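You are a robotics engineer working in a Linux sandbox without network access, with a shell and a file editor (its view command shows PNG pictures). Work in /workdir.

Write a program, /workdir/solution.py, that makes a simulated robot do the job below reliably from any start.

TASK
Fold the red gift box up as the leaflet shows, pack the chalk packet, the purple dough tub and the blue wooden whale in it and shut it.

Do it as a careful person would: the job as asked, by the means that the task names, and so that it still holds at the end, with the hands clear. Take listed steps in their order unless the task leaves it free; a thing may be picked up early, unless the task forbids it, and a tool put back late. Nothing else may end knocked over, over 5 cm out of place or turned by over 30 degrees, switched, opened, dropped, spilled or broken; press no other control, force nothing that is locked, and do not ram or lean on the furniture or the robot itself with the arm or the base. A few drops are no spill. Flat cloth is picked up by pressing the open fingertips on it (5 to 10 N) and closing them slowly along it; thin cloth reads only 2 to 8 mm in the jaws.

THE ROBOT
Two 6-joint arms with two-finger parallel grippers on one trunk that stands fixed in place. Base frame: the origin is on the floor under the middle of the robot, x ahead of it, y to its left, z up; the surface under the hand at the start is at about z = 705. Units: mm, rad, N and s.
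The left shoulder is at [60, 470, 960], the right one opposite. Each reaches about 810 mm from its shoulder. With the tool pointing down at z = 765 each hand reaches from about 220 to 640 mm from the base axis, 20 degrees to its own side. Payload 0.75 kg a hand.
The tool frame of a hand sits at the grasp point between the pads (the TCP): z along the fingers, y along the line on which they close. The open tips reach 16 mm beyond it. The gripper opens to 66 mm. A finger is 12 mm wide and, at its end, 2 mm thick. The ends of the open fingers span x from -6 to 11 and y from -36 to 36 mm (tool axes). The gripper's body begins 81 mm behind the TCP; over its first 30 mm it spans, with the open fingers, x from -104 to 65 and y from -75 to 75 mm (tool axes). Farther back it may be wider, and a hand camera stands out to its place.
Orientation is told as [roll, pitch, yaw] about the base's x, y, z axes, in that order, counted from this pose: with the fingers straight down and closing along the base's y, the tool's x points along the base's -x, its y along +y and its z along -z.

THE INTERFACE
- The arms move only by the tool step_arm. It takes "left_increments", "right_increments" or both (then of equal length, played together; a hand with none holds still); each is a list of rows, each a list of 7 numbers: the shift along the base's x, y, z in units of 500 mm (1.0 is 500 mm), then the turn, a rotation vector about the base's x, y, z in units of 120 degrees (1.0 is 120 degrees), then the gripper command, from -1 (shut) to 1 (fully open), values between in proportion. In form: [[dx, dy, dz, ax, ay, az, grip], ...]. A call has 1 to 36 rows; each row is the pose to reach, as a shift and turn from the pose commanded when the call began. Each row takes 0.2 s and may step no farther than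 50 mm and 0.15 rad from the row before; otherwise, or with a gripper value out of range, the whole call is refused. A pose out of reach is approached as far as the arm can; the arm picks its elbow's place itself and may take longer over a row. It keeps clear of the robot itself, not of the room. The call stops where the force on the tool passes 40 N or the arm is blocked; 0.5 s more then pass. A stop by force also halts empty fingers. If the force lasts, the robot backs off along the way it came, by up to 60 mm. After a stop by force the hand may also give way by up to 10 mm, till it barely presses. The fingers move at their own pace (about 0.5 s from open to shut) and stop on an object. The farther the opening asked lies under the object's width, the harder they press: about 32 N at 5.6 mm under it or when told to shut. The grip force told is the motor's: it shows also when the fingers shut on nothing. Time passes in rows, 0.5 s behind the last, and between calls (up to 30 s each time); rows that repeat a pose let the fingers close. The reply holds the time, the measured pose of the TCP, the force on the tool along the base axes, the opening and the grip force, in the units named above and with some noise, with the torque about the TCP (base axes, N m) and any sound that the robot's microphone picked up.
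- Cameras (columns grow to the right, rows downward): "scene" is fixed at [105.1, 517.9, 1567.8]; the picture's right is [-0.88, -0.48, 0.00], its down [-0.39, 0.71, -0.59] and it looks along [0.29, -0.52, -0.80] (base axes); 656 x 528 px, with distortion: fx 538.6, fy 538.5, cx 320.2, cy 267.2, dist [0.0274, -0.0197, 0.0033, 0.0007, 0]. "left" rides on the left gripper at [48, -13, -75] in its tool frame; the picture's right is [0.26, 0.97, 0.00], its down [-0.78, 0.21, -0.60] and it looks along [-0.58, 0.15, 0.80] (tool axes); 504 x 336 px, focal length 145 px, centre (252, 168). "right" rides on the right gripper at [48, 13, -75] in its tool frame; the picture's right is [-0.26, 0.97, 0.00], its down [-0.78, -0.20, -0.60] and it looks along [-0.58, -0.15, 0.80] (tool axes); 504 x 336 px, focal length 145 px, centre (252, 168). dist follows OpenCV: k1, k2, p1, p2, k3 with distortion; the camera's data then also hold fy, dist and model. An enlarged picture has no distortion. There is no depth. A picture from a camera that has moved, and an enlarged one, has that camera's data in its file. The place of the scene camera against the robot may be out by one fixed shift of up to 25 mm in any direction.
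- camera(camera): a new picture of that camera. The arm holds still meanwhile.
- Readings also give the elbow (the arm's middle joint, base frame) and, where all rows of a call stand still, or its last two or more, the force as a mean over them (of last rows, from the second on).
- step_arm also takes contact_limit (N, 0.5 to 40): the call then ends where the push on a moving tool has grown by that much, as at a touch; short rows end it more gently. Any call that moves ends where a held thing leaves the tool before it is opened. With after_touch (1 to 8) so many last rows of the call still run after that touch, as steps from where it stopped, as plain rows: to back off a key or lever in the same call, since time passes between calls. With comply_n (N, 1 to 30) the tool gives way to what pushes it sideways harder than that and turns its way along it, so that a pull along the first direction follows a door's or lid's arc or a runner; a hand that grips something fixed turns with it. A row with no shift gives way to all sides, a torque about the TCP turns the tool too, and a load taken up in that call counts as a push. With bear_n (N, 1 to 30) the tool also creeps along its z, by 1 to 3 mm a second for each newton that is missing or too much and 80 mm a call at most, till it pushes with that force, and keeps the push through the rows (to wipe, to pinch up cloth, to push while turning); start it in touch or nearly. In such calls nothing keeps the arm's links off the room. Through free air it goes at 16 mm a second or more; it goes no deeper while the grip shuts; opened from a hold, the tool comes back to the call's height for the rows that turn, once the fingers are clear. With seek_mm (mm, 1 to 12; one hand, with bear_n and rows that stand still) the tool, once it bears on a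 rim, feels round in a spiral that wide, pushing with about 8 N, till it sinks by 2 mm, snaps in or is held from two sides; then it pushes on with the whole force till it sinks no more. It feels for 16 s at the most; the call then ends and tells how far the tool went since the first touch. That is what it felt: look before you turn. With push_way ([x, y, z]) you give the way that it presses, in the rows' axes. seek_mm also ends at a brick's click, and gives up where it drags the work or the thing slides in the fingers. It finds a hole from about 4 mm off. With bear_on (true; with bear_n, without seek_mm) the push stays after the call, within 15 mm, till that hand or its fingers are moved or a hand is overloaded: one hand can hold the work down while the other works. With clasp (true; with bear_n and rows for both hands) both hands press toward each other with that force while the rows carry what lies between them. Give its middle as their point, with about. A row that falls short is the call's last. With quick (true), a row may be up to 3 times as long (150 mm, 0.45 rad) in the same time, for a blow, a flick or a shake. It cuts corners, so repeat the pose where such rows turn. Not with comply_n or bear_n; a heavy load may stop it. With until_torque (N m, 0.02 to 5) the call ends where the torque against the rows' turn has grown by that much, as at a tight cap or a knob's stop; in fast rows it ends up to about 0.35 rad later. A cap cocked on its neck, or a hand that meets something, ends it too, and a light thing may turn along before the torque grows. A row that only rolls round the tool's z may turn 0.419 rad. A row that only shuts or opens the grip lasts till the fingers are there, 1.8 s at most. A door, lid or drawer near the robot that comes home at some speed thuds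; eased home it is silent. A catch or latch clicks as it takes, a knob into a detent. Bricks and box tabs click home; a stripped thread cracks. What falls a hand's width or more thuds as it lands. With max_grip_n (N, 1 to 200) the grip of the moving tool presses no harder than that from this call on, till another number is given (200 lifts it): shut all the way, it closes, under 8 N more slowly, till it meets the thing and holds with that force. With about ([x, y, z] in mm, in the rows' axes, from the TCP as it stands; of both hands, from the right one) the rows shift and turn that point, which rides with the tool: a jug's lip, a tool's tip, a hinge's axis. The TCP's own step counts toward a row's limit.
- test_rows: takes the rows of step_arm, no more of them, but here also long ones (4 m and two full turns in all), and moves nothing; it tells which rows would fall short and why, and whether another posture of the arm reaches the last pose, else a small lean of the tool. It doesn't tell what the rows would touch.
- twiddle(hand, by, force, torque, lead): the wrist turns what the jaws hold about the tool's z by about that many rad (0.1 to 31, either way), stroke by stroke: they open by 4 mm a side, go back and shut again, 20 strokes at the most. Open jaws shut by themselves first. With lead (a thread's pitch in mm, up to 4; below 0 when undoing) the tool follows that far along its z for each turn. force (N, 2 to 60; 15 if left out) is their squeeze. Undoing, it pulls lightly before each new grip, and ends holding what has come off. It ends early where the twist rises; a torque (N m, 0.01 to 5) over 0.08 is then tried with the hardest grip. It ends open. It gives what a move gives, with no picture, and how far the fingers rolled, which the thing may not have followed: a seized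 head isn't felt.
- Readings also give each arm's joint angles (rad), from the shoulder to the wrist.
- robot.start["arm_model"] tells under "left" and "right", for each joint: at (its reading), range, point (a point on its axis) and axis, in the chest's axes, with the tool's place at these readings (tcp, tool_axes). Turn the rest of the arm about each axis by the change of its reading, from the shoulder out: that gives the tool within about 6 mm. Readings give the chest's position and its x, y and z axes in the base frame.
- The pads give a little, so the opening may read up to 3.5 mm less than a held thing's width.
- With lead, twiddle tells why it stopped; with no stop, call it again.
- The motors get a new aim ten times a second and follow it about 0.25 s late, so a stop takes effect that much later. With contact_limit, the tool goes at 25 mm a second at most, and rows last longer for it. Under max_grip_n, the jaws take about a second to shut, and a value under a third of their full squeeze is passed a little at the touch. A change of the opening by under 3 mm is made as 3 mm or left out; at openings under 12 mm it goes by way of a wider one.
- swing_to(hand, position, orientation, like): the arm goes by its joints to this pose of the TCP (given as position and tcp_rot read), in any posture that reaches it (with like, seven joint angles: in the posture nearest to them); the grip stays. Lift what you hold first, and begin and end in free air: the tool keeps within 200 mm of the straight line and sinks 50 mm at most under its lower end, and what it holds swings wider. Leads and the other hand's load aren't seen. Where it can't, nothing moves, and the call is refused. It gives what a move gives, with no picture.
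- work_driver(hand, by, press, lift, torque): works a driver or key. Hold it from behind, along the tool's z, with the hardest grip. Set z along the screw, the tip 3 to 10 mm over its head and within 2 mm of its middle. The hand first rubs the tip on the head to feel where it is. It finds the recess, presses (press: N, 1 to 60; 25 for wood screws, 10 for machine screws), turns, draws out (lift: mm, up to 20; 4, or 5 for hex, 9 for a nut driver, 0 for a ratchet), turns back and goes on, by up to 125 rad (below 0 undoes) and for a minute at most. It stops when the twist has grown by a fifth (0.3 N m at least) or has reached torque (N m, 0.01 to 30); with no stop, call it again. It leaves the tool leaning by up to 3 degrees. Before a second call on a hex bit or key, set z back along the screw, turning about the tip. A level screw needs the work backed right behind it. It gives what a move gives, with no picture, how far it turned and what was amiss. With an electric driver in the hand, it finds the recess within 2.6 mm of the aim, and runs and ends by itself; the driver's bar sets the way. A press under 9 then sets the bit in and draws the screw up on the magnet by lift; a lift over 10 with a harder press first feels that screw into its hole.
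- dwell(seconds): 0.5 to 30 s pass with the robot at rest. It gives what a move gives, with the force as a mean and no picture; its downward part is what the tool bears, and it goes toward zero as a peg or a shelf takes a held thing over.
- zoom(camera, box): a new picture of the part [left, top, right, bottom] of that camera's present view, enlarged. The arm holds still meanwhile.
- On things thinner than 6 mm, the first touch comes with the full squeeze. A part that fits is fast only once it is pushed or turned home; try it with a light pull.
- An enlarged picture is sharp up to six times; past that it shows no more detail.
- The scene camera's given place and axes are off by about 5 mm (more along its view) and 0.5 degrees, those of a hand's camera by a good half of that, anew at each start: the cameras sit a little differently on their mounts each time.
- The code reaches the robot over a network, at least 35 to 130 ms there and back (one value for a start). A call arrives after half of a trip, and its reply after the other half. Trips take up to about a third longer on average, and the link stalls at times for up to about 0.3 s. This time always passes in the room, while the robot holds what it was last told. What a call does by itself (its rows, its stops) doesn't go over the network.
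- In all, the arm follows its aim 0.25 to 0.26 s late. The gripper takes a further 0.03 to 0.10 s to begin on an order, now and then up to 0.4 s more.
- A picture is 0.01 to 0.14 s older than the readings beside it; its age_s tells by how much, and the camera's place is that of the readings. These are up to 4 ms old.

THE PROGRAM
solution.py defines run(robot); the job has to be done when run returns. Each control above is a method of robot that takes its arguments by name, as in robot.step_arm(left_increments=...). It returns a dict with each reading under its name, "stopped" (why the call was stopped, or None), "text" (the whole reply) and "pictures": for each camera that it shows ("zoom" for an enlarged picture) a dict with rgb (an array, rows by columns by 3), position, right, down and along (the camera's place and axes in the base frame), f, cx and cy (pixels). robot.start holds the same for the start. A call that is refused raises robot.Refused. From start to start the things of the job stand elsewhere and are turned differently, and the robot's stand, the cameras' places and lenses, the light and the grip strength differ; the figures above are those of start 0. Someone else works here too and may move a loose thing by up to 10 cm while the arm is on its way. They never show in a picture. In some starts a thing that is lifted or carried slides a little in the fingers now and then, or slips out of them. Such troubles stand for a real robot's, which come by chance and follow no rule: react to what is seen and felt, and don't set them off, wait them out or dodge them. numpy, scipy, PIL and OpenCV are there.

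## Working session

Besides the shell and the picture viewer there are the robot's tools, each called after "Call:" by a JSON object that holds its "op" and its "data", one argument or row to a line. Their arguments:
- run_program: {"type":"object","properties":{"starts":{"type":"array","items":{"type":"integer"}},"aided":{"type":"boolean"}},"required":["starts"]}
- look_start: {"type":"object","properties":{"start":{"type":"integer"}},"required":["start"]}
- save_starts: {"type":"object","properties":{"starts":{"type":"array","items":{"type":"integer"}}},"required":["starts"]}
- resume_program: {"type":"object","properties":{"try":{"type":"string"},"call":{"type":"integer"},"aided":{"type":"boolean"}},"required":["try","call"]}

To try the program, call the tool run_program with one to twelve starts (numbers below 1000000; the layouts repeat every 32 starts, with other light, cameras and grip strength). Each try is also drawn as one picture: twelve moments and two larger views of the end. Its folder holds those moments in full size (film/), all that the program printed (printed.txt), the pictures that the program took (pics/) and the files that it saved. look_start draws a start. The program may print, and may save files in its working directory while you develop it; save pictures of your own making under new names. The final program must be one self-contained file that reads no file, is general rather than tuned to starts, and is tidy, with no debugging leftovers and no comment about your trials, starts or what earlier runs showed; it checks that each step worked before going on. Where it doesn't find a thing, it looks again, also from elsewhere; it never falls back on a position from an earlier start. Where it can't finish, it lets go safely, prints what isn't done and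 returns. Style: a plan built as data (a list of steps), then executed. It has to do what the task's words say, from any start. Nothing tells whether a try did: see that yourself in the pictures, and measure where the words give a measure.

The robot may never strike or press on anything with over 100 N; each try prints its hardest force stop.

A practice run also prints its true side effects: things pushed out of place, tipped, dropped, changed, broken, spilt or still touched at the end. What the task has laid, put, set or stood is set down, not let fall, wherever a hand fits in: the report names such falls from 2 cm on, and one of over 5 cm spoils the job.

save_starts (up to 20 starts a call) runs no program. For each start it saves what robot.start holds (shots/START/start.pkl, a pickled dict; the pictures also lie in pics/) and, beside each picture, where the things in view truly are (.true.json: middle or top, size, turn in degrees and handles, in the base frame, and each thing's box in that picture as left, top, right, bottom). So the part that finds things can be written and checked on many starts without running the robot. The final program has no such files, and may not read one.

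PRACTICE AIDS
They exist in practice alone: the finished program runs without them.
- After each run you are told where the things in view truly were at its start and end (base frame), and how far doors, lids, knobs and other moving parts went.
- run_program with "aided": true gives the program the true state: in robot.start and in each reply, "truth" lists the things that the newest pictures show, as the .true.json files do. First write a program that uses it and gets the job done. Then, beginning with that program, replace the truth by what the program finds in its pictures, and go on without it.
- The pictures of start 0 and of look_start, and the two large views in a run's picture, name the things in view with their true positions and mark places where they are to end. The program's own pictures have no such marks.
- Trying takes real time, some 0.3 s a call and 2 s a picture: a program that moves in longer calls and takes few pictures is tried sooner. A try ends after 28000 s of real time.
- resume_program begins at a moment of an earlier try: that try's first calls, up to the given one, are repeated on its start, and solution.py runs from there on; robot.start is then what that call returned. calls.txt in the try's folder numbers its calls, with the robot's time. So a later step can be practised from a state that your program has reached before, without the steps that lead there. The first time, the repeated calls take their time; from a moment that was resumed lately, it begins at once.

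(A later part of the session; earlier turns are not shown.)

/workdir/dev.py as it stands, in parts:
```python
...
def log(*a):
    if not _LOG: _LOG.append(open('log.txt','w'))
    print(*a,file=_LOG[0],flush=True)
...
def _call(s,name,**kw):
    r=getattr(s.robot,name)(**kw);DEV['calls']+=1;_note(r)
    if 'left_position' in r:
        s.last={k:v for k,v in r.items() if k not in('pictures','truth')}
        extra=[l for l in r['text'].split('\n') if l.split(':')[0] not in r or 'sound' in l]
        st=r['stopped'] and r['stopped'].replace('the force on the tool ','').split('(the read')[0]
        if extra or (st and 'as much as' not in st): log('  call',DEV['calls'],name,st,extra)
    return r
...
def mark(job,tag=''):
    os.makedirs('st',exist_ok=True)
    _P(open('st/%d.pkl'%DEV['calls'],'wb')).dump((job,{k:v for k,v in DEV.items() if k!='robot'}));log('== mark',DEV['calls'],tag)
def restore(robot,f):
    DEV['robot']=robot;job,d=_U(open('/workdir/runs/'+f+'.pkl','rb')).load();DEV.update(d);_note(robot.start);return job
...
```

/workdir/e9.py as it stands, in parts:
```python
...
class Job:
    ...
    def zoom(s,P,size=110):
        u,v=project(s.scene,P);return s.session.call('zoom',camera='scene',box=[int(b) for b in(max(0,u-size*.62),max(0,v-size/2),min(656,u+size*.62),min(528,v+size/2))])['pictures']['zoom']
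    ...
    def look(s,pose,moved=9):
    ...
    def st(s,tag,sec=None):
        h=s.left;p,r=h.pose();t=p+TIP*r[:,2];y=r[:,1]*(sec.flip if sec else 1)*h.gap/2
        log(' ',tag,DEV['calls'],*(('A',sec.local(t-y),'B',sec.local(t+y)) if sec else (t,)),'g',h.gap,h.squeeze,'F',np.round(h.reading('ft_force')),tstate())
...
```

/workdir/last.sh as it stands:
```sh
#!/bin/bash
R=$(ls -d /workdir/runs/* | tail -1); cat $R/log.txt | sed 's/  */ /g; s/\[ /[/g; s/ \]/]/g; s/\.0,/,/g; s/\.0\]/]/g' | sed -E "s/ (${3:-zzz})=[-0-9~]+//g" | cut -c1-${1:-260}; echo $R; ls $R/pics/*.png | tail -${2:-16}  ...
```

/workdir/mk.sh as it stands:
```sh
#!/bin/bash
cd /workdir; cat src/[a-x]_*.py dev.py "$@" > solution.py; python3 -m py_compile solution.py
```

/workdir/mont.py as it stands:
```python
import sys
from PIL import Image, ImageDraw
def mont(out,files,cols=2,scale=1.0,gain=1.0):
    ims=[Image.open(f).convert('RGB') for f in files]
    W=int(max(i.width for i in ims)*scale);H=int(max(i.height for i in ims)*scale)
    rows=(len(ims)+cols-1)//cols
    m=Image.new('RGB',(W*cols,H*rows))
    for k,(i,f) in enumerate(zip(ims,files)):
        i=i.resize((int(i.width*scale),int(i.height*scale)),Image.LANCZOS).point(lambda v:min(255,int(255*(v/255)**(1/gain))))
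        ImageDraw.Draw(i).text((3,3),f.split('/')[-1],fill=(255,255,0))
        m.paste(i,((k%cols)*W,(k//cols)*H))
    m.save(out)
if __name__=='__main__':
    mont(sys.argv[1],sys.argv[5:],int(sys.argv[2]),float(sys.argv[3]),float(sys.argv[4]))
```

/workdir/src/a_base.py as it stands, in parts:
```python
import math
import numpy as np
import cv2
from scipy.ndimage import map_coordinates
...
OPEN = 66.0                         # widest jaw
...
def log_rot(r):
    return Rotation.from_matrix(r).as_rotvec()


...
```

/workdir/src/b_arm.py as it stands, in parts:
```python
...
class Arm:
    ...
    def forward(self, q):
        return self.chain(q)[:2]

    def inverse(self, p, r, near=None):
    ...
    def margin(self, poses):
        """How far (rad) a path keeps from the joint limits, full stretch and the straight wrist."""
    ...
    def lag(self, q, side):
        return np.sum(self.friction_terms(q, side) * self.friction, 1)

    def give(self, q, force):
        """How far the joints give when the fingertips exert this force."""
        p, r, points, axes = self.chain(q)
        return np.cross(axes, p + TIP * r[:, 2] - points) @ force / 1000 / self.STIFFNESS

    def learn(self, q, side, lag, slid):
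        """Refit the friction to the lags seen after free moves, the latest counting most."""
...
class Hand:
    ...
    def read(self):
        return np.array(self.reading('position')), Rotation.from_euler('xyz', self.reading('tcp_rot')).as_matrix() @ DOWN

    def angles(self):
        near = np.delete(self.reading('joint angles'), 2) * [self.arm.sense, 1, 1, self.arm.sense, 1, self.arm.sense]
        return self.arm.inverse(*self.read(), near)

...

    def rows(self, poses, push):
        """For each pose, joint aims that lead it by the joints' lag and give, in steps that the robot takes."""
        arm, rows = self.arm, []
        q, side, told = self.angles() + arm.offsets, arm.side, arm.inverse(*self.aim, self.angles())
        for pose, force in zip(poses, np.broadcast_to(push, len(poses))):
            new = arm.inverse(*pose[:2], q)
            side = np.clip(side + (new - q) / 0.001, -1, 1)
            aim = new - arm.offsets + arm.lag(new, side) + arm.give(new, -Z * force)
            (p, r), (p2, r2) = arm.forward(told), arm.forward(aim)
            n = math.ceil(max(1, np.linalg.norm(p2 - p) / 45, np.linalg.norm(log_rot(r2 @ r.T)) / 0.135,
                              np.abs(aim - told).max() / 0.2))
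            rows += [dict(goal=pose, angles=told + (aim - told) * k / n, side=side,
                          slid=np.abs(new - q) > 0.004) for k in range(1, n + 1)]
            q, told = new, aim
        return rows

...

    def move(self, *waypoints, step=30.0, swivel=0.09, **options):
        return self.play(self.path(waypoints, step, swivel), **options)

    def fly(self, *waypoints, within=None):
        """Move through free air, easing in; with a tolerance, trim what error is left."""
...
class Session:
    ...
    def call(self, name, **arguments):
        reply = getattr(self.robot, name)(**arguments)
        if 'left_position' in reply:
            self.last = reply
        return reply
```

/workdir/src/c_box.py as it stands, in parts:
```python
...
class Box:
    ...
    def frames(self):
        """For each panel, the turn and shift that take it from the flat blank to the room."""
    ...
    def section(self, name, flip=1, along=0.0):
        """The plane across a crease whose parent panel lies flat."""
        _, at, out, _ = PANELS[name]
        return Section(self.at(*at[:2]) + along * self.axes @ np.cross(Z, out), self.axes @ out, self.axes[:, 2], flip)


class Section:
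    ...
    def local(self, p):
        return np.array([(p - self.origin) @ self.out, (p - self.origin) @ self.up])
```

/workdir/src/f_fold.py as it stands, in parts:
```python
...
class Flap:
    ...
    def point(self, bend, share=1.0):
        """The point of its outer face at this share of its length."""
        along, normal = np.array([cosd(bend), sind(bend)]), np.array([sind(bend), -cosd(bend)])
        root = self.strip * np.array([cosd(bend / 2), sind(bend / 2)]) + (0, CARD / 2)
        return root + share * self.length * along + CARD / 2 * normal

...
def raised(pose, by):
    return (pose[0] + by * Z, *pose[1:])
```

Call:
{"op": "resume_program", "data": {
  "try": "028_start21",
  "call": 179,
  "aided": true
}}

```text
start 21: the program ran to its end; ended at 422 s after 35 calls; force stops 1, the hardest at 44 N; side effects: none; picture: runs/029_start21/film.png
truly, at the start (base frame, mm): red gift box middle [464.0, 389.0, 706.0], turned 176.0 degrees; chalk packet middle [569.0, -102.0, 720.0], turned -81.0 degrees; red gift box inside top [464.0, 388.0, 708.0], turned 176.0 degrees; purple dough tub middle [484.0, -118.0, 725.0], turned -86.0 degrees; blue wooden whale middle [400.0, -109.0, 720.0], turned -94.0 degrees; tray of presents middle [483.0, -108.0, 712.0], turned -86.0 degrees; red gift box lid middle [451.0, 191.0, 706.0], turned to 0.0 degrees (shut 90.0, open 0.0); red gift box right lid wing middle [344.0, 195.0, 706.0], turned to 0.0 degrees (shut 90.0, open 0.0); red gift box back wall middle [457.0, 287.0, 706.0], turned to -0.0 degrees (shut 90.0, open 0.0); red gift box lid flap middle [444.0, 98.0, 706.0], turned to 0.0 degrees (shut 90.0, open 0.0); red gift box right back ear middle [341.0, 296.0, 706.0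], turned to 0.0 degrees (shut 90.0, open 0.0); red gift box left lid wing middle [557.0, 180.0, 706.0], turned to 0.0 degrees (shut 90.0, open 0.0); red gift box left back ear middle [574.0, 280.0, 706.0], turned to 0.0 degrees (shut 90.0, open 0.0); red gift box right side middle [348.0, 397.0, 706.0], turned to 0.0 degrees (shut 90.0, open 0.0); middle birch drawer middle [481.0, -178.0, 591.0], slid to 0.0 (shut 0.0, open 304.0); blue cylinder block middle [708.0, -93.0, 724.0], turned -73.0 degrees
truly, at the end (base frame, mm): red gift box middle [425.0, 336.0, 707.0], turned 172.0 degrees; chalk packet middle [569.0, -102.0, 720.0], turned -81.0 degrees; red gift box inside top [425.0, 335.0, 708.0], turned 172.0 degrees; purple dough tub middle [484.0, -118.0, 725.0], turned -86.0 degrees; blue wooden whale middle [400.0, -109.0, 720.0], turned -94.0 degrees; red gift box inner wall middle [438.0, 432.0, 773.0], turned to 62.4 degrees (shut 90.0, open 0.0); red gift box wall top middle [440.0, 445.0, 750.0], turned to 11.1 degrees (shut 90.0, open 0.0); red gift box front wall middle [438.0, 428.0, 727.0], turned to 51.4 degrees (shut 90.0, open 0.0); red gift box right front ear middle [361.0, 427.0, 741.0], turned to 73.7 degrees (shut 90.0, open 0.0); red gift box left front ear middle [512.0, 406.0, 742.0], turned to 74.5 degrees (shut 90.0, open 0.0); red gift box right side middle [324.0, 350.0, 730.0], turned to 66.1 degrees (shut 90.0, open 0.0); red gift box left side middle [526.0, 322.0, 730.0], turned to 64.5 degrees (shut 90.0, open 0.0); red gift box right back ear middle [338.0, 266.0, 741.0], turned to 73.7 degrees (shut 90.0, open 0.0); red gift box left back ear middle [492.0, 241.0, 741.0], turned to 64.9 degrees (shut 90.0, open 0.0); red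 gift box back wall middle [411.0, 235.0, 707.0], turned to -0.0 degrees (shut 90.0, open 0.0); left birch drawer middle [481.0, 244.0, 591.0], slid to 0.0 (shut 0.0, open 304.0)
truly, parts that move: red gift box lid turns from 90 (shut) to 0 (open) degrees: 0 at the start, 0 to 0.2 on the way, 0.2 at the end; red gift box right lid wing turns from 90 (shut) to 0 (open) degrees: 0 at the start, 0 to 0 on the way, 0 at the end; red gift box back wall turns from 90 (shut) to 0 (open) degrees: -0 at the start, -0.2 to 0.2 on the way, -0 at the end; red gift box lid flap turns from 90 (shut) to 0 (open) degrees: 0 at the start, 0 to 0 on the way, 0 at the end; red gift box right back ear turns from 90 (shut) to 0 (open) degrees: 0 at the start, 0 to 74.9 on the way, 73.7 at the end; red gift box left lid wing turns from 90 (shut) to 0 (open) degrees: 0 at the start, 0 to 0 on the way, 0 at the end; red gift box left back ear turns from 90 (shut) to 0 (open) degrees: 0 at the start, 0 to 65.7 on the way, 64.9 at the end; red gift box right side turns from 90 (shut) to 0 (open) degrees: 0 at the start, 0 to 69.3 on the way, 66.1 at the end
```

```bash
cd /workdir && ./last.sh 200 20 'lbe|rbe'; R=$(ls -d runs/*|tail -1); python3 mont.py v/a.png 3 0.7 1.5 $R/pics/*zoom.png
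```

```text
look 181 0.41 [13.3 -0.6 -0.2] -0.5 rs=68~2 ls=65~2 rfe=69~2 lfe=72~1 wt=14~5 iw=81~5 | iw=78 lfe=71 ls=65 rfe=69 rs=68 wt=13 @429,368,707 y172 t0
 pinch front wall -3.1 [43. 38.9] margin 0.50
 F [-2. 0. 15.]
 end 187 A [-0.4 5.9] B [42.7 41.1] g 55.7 10.5 F [-5. -2. 21.] fw=40 iw=81 lfe=72 ls=65 rfe=69 rs=68 wt=18 @428,366,706 y172 t0
 call 188 step_arm stopped in row 3 (left hand): the held thing left the tool; the commanded pose is now the measured one []
 open 188 A [1.2 8.6] B [41.7 41.9] g 52.4 0.8 F [2. 0. -2.] fw=24 iw=82 lfe=71 ls=65 rfe=69 rs=68 wt=14 @427,362,706 y172 t0
look 192 0.51 [15.8 -3.5 -2.6] -0.2 rs=68~2 ls=65~2 rfe=69~2 lfe=71~2 wt=15~4 iw=79~4 fw=35~4 | fw=13 iw=78 lfe=71 ls=65 rfe=69 rs=68 wt=12 @426,358,707 y172 t0
 pinch front wall -5.7 [67.8 47.] margin 0.42
 F [-7. 2. 26.]
 end 197 A [-0.5 8.4] B [35.5 47.5] g 53.2 6.2 F [-5. 2. 19.] fw=64 iw=75 lfe=84 ls=65 rfe=79 rs=68 wt=14 @427,357,706 y173 t0
 open 198 A [0.5 12.8] B [45.4 61.3] g 66.1 0.1 F [2. -1. -2.] fw=31 iw=75 lfe=71 ls=65 rfe=70 rs=68 wt=13 @426,351,706 y172 t0
look 202 0.68 [12.8 -1.8 -0.7] -0.3 rs=68~2 ls=64~2 rfe=69~2 lfe=71~1 wt=12~3 iw=76~3 fw=30~3 | fw=31 iw=75 lfe=71 ls=65 rfe=70 rs=68 wt=13 @426,351,706 y172 t0
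 pinch front wall -14.3 [102. 47.] margin 0.40
 F [-2. 0. 17.]
 call 207 step_arm stopped in row 28 (left hand): the held thing left the tool; the commanded pose is now the measured one []
 end 208 A [-5.8 6.3] B [15.8 29.8] g 31.9 0.0 F [-2. 2. 7.] fw=99 iw=57 lfe=125 ls=65 rfe=125 rs=66 wt=12 @425,348,706 y173 t0
 open 209 A [-11.5 10.7] B [33.9 58.8] g 66.1 0.0 F [2. -2. -2.] fw=51 iw=62 lfe=74 ls=64 rfe=74 rs=66 wt=11 @425,336,707 y172 t0
look 213 0.66 [12.2 3.5 0.7] -0.3 rs=68~2 ls=65~2 rfe=70~2 lfe=71~2 wt=13~3 iw=76~3 fw=58~3 | fw=51 iw=62 lfe=74 ls=64 rfe=74 rs=66 wt=11 @425,336,707 y172 t0
== mark 213 front
/workdir/runs/029_start21
216_left 218_left 225_zoom 230_left 236_zoom 241_left 248_zoom 253_left 254_zoom 
```

View /workdir/v/a.png

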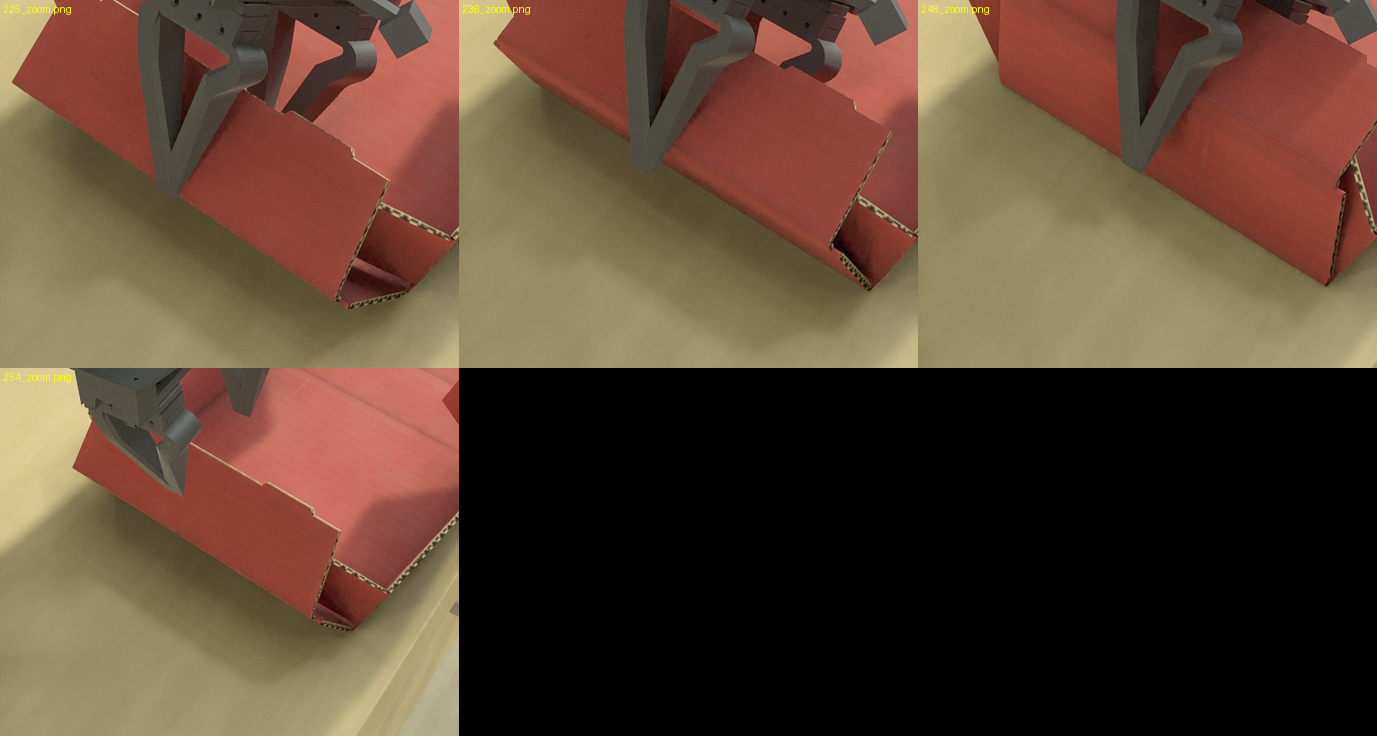

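```bash
cd /workdir && python3 - <<'E'
s=open('src/b_arm.py').read()
a=s.index("    def rows(self")
b=s.index("    def move(self")
s=s[:a]+'''    def rows(self, poses, pushes):
        """For each pose, joint aims that lead it by the joints' lag and give, in steps that the robot takes."""
        arm, rows = self.arm, []
        q, side, told = self.angles() + arm.offsets, arm.side, arm.inverse(*self.aim, self.angles())
        for index, (pose, push) in enumerate(zip(poses, pushes)):
            new = arm.inverse(*pose[:2], q)
            side = np.clip(side + (new - q) / 0.001, -1, 1)
            aim = new - arm.offsets + arm.lag(new, side) + arm.give(new, -push * Z)
            (p, r), (p2, r2) = arm.forward(told), arm.forward(aim)
            n = math.ceil(max(1, np.linalg.norm(p2 - p) / 45, np.linalg.norm(log_rot(r2 @ r.T)) / 0.135,
                              np.abs(aim - told).max() / 0.2))
            rows += [dict(index=index, goal=pose, angles=told + (aim - told) * k / n, side=side,
                          slid=np.abs(new - q) > 0.004) for k in range(1, n + 1)]
            q, told = new, aim
        return rows

    def play(self, poses, push=0.0, free=False, carrying=False, **options):
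        """Run through the poses, pressing down with push (N). Returns why the robot stopped early, or None."""
        pushes = np.broadcast_to(push, len(poses))
        rows = self.rows(poses, pushes)
        while rows:
            p0, r0 = self.aim
            increments = []
            for row in rows[:36]:
                p, r = self.arm.forward(row['angles'])
                v = log_rot(r @ r0.T)
                if np.linalg.norm(v) > 2.0:
                    break
                increments.append([*((p - p0) / 500).tolist(), *(v / math.radians(120)).tolist(),
                                   float(np.clip(2 * row['goal'][2] / OPEN - 1, -1, 1))])
            last, before = rows[len(increments) - 1], self.angles()
            stopped = self.session.call('step_arm', **{f'{self.name}_increments': increments}, **options)['stopped']
            if stopped:
                at = re.search(r'row (\\d+)', stopped)
                last = rows[min(int(at[1]), len(increments)) - 1] if at else last
                self.arm.side = np.clip(self.arm.side + (self.angles() - before) / 0.001, -1, 1)
                self.goal = (*self.pose(), last['goal'][2])
                self.aim = self.arm.forward(self.angles() + self.arm.lag(self.angles(), self.arm.side)
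                                            * ('measured one' not in stopped))
                if carrying or 'left the tool' not in stopped:
                    return stopped
                rest = last['index'] + 1        # card that slides out of the jaws is no reason to stop
                return self.play(poses[rest:], pushes[rest:], **options)
            self.aim, self.goal, self.arm.side = self.arm.forward(last['angles']), last['goal'], last['side']
            rows = rows[len(increments):]
            if free:
                self.arm.learn(self.angles(), last['side'], last['angles'] - self.angles(), last['slid'])
        return None

'''+s[b:]
open('src/b_arm.py','w').write(s)
s=open('src/a_base.py').read()
s=s.replace("import math\n","import math\nimport re\n")
open('src/a_base.py','w').write(s)
s=open('dev.py').read()
s=s.replace("st=r['stopped'] and r['stopped'].replace('the force on the tool ','').split('(the read')[0]","st=r['stopped'] and r['stopped'].replace('the force on the tool ','').split('(the read')[0].replace('the commanded pose is now the measured one','C=M').replace('(left hand): ','').replace('stopped in ','')")
open('dev.py','w').write(s)
E
cat > r.py <<'E'
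def run(robot):
    s=restore(robot,'029_start21/st/213');h=s.left
    def plan(flip):
        sec=s.box.section('front wall',flip);r,t=s.box.frames()['inner wall']
        E=sec.local(r@[0,-185,0]+t);T=E+(11.7,-5.7)
        W=[(T+(12,25),30,66),(T+(6,9),30,66),(T,30,66),((-6,74),30,66),((-29,60),10,66),((-35,42),-10,66),((-28,24),-5,48),((-17,15),0,27),((-9,14),0,10)]
        return sec,[sec.pose(*p,r,g) for p,r,g in W]
    flip=max((1,-1),key=lambda f:h.arm.margin(plan(f)[1]))
    s.look(s.box.section('front wall',flip).pose(-30,0,0,66));sec,P=plan(flip);log(h.arm.margin(P))
    h.fly(raised(P[0],20),P[0],P[1],within=1.5)
    for p in P[2:]:
        h.move(p,step=4,swivel=.05,max_grip_n=15);s.zoom(sec.point(0,30),130);s.st('p',sec)
    h.move((None,None,0),(None,),(None,),max_grip_n=25);s.zoom(sec.point(0,30),130);s.st('p',sec)
    h.move((None,None,30),(None,),raised((*h.goal[:2],30),70))
    s.box.bends.update({'front wall':90,'wall top':90,'inner wall':90});s.bent.update({k:15 for k in s.bent})
    s.zoom(sec.point(0,30),130);s.st('up');mark(s,'rolled')
E
./mk.sh e9.py r.py
```

```text
(no output)
```

Call:
{"op": "resume_program", "data": {
  "try": "029_start21",
  "call": 213,
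  "aided": true
}}

```text
start 21: the program ran to its end; ended at 443 s after 22 calls; force stops 3, the hardest at 52 N; side effects: none; picture: runs/030_start21/film.png
truly, at the start (base frame, mm): red gift box middle [464.0, 389.0, 706.0], turned 176.0 degrees; chalk packet middle [569.0, -102.0, 720.0], turned -81.0 degrees; red gift box inside top [464.0, 388.0, 708.0], turned 176.0 degrees; purple dough tub middle [484.0, -118.0, 725.0], turned -86.0 degrees; blue wooden whale middle [400.0, -109.0, 720.0], turned -94.0 degrees; tray of presents middle [483.0, -108.0, 712.0], turned -86.0 degrees; red gift box lid middle [451.0, 191.0, 706.0], turned to 0.0 degrees (shut 90.0, open 0.0); red gift box right lid wing middle [344.0, 195.0, 706.0], turned to 0.0 degrees (shut 90.0, open 0.0); red gift box back wall middle [457.0, 287.0, 706.0], turned to -0.0 degrees (shut 90.0, open 0.0); red gift box lid flap middle [444.0, 98.0, 706.0], turned to 0.0 degrees (shut 90.0, open 0.0); red gift box right back ear middle [341.0, 296.0, 706.0], turned to 0.0 degrees (shut 90.0, open 0.0); red gift box left lid wing middle [557.0, 180.0, 706.0], turned to 0.0 degrees (shut 90.0, open 0.0); red gift box left back ear middle [574.0, 280.0, 706.0], turned to 0.0 degrees (shut 90.0, open 0.0); red gift box right side middle [348.0, 397.0, 706.0], turned to 0.0 degrees (shut 90.0, open 0.0); middle birch drawer middle [481.0, -178.0, 591.0], slid to 0.0 (shut 0.0, open 304.0); blue cylinder block middle [708.0, -93.0, 724.0], turned -73.0 degrees
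truly, at the end (base frame, mm): red gift box middle [429.0, 292.0, 707.0], turned 171.0 degrees; chalk packet middle [569.0, -102.0, 720.0], turned -81.0 degrees; red gift box inside top [429.0, 291.0, 708.0], turned 171.0 degrees; purple dough tub middle [484.0, -118.0, 725.0], turned -86.0 degrees; blue wooden whale middle [400.0, -109.0, 720.0], turned -94.0 degrees; red gift box inner wall middle [443.0, 382.0, 768.0], turned to 78.7 degrees (shut 90.0, open 0.0); red gift box wall top middle [445.0, 401.0, 750.0], turned to 12.9 degrees (shut 90.0, open 0.0); red gift box front wall middle [443.0, 384.0, 727.0], turned to 51.6 degrees (shut 90.0, open 0.0); red gift box right front ear middle [369.0, 380.0, 740.0], turned to 82.0 degrees (shut 90.0, open 0.0); red gift box left front ear middle [515.0, 357.0, 741.0], turned to 83.9 degrees (shut 90.0, open 0.0); red gift box right side middle [330.0, 307.0, 731.0], turned to 70.1 degrees (shut 90.0, open 0.0); red gift box left side middle [530.0, 277.0, 730.0], turned to 66.7 degrees (shut 90.0, open 0.0); red gift box right back ear middle [343.0, 223.0, 740.0], turned to 73.3 degrees (shut 90.0, open 0.0); red gift box left back ear middle [494.0, 196.0, 740.0], turned to 64.6 degrees (shut 90.0, open 0.0); red gift box back wall middle [414.0, 191.0, 707.0], turned to -0.0 degrees (shut 90.0, open 0.0); left birch drawer middle [481.0, 244.0, 591.0], slid to 0.0 (shut 0.0, open 304.0)
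truly, parts that move: red gift box lid turns from 90 (shut) to 0 (open) degrees: 0 at the start, 0 to 0.2 on the way, 0 at the end; red gift box right lid wing turns from 90 (shut) to 0 (open) degrees: 0 at the start, 0 to 0 on the way, 0 at the end; red gift box back wall turns from 90 (shut) to 0 (open) degrees: -0 at the start, -0.2 to -0 on the way, -0 at the end; red gift box lid flap turns from 90 (shut) to 0 (open) degrees: 0 at the start, 0 to 0 on the way, 0 at the end; red gift box right back ear turns from 90 (shut) to 0 (open) degrees: 0 at the start, 0 to 74 on the way, 73.3 at the end; red gift box left lid wing turns from 90 (shut) to 0 (open) degrees: 0 at the start, 0 to 0 on the way, 0 at the end; red gift box left back ear turns from 90 (shut) to 0 (open) degrees: 0 at the start, 0 to 65.1 on the way, 64.6 at the end; red gift box right side turns from 90 (shut) to 0 (open) degrees: 0 at the start, 0 to 83.9 on the way, 70.1 at the end
```

```bash
cd /workdir && ./last.sh 200 1 'lbe|rbe'; R=$(ls -d runs/*|tail -1); python3 mont.py v/a.png 3 0.7 1.5 $R/pics/*zoom.png
```

```text
look 215 0.67 [12.9 -1. -0.2] -0.2 rs=66~2 ls=64~2 rfe=74~2 lfe=74~2 wt=11~2 iw=62~2 fw=52~2 | fw=51 iw=62 lfe=74 ls=64 rfe=74 rs=66 @425,336,707 y172 t0
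0.6294036035642512
 p 219 A [18. 85.4] B [75.4 118.1] g 66.1 0.0 F [-1. 0. 1.] fw=51 iw=62 lfe=74 ls=64 rfe=74 rs=66 wt=11 @425,336,707 y172 t0
 p 221 A [-4. 77.] B [52.7 109.8] g 65.5 0.1 F [-3. 1. 3.] fw=55 iw=80 lfe=77 ls=65 rfe=75 rs=66 wt=12 @424,333,706 y172 t0
 p 223 A [-33.8 66.3] B [31.2 77.9] g 66.1 0.1 F [-2. -2. 10.] fw=78 iw=82 lfe=114 ls=70 rfe=113 rs=71 wt=12 @426,332,706 y172 t0
 p 225 A [-47.9 55.3] B [17. 43.4] g 66.1 0.2 F [-8. -4. 22.] fw=94 iw=82 lfe=144 ls=84 rfe=142 rs=83 wt=13 @429,335,706 y172 t0
 call 226 step_arm row 3 passed its limit at 52 N []
 p 227 A [-48.1 55.9] B [12.9 45.3] g 61.9 0.0 F [-2. 1. 4.] fw=93 iw=80 lfe=142 ls=83 rfe=140 rs=83 wt=14 @429,333,706 y172 t0
 call 228 step_arm row 6 passed its limit at 49 N []
 p 229 A [-46.3 55.4] B [7.3 49.4] g 54.0 0.0 F [-0. 1. 3.] fw=93 iw=81 lfe=143 ls=84 rfe=140 rs=84 wt=15 @433,336,706 y173 t0
 call 230 step_arm row 7 passed its limit at 48 N []
 p 231 A [-42.9 55.6] B [2.6 52.] g 45.6 0.0 F [1. 1. 4.] fw=93 iw=83 lfe=142 ls=84 rfe=140 rs=84 wt=13 @435,336,706 y173 t0
 p 233 A [-21. 63.] B [-21. 63.] g 0.0 18.1 F [-2. 2. 2.] fw=78 iw=81 lfe=104 ls=72 rfe=98 rs=74 wt=12 @434,311,706 y170 t0
 up 235 [457.3 390.9 830.6] g 30.0 0.1 F [-1. -1. -1.] fw=52 iw=79 lfe=84 ls=67 rfe=82 rs=70 wt=13 @429,292,707 y171 t0
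== mark 235 rolled
/workdir/runs/030_start21
278_zoom 
```

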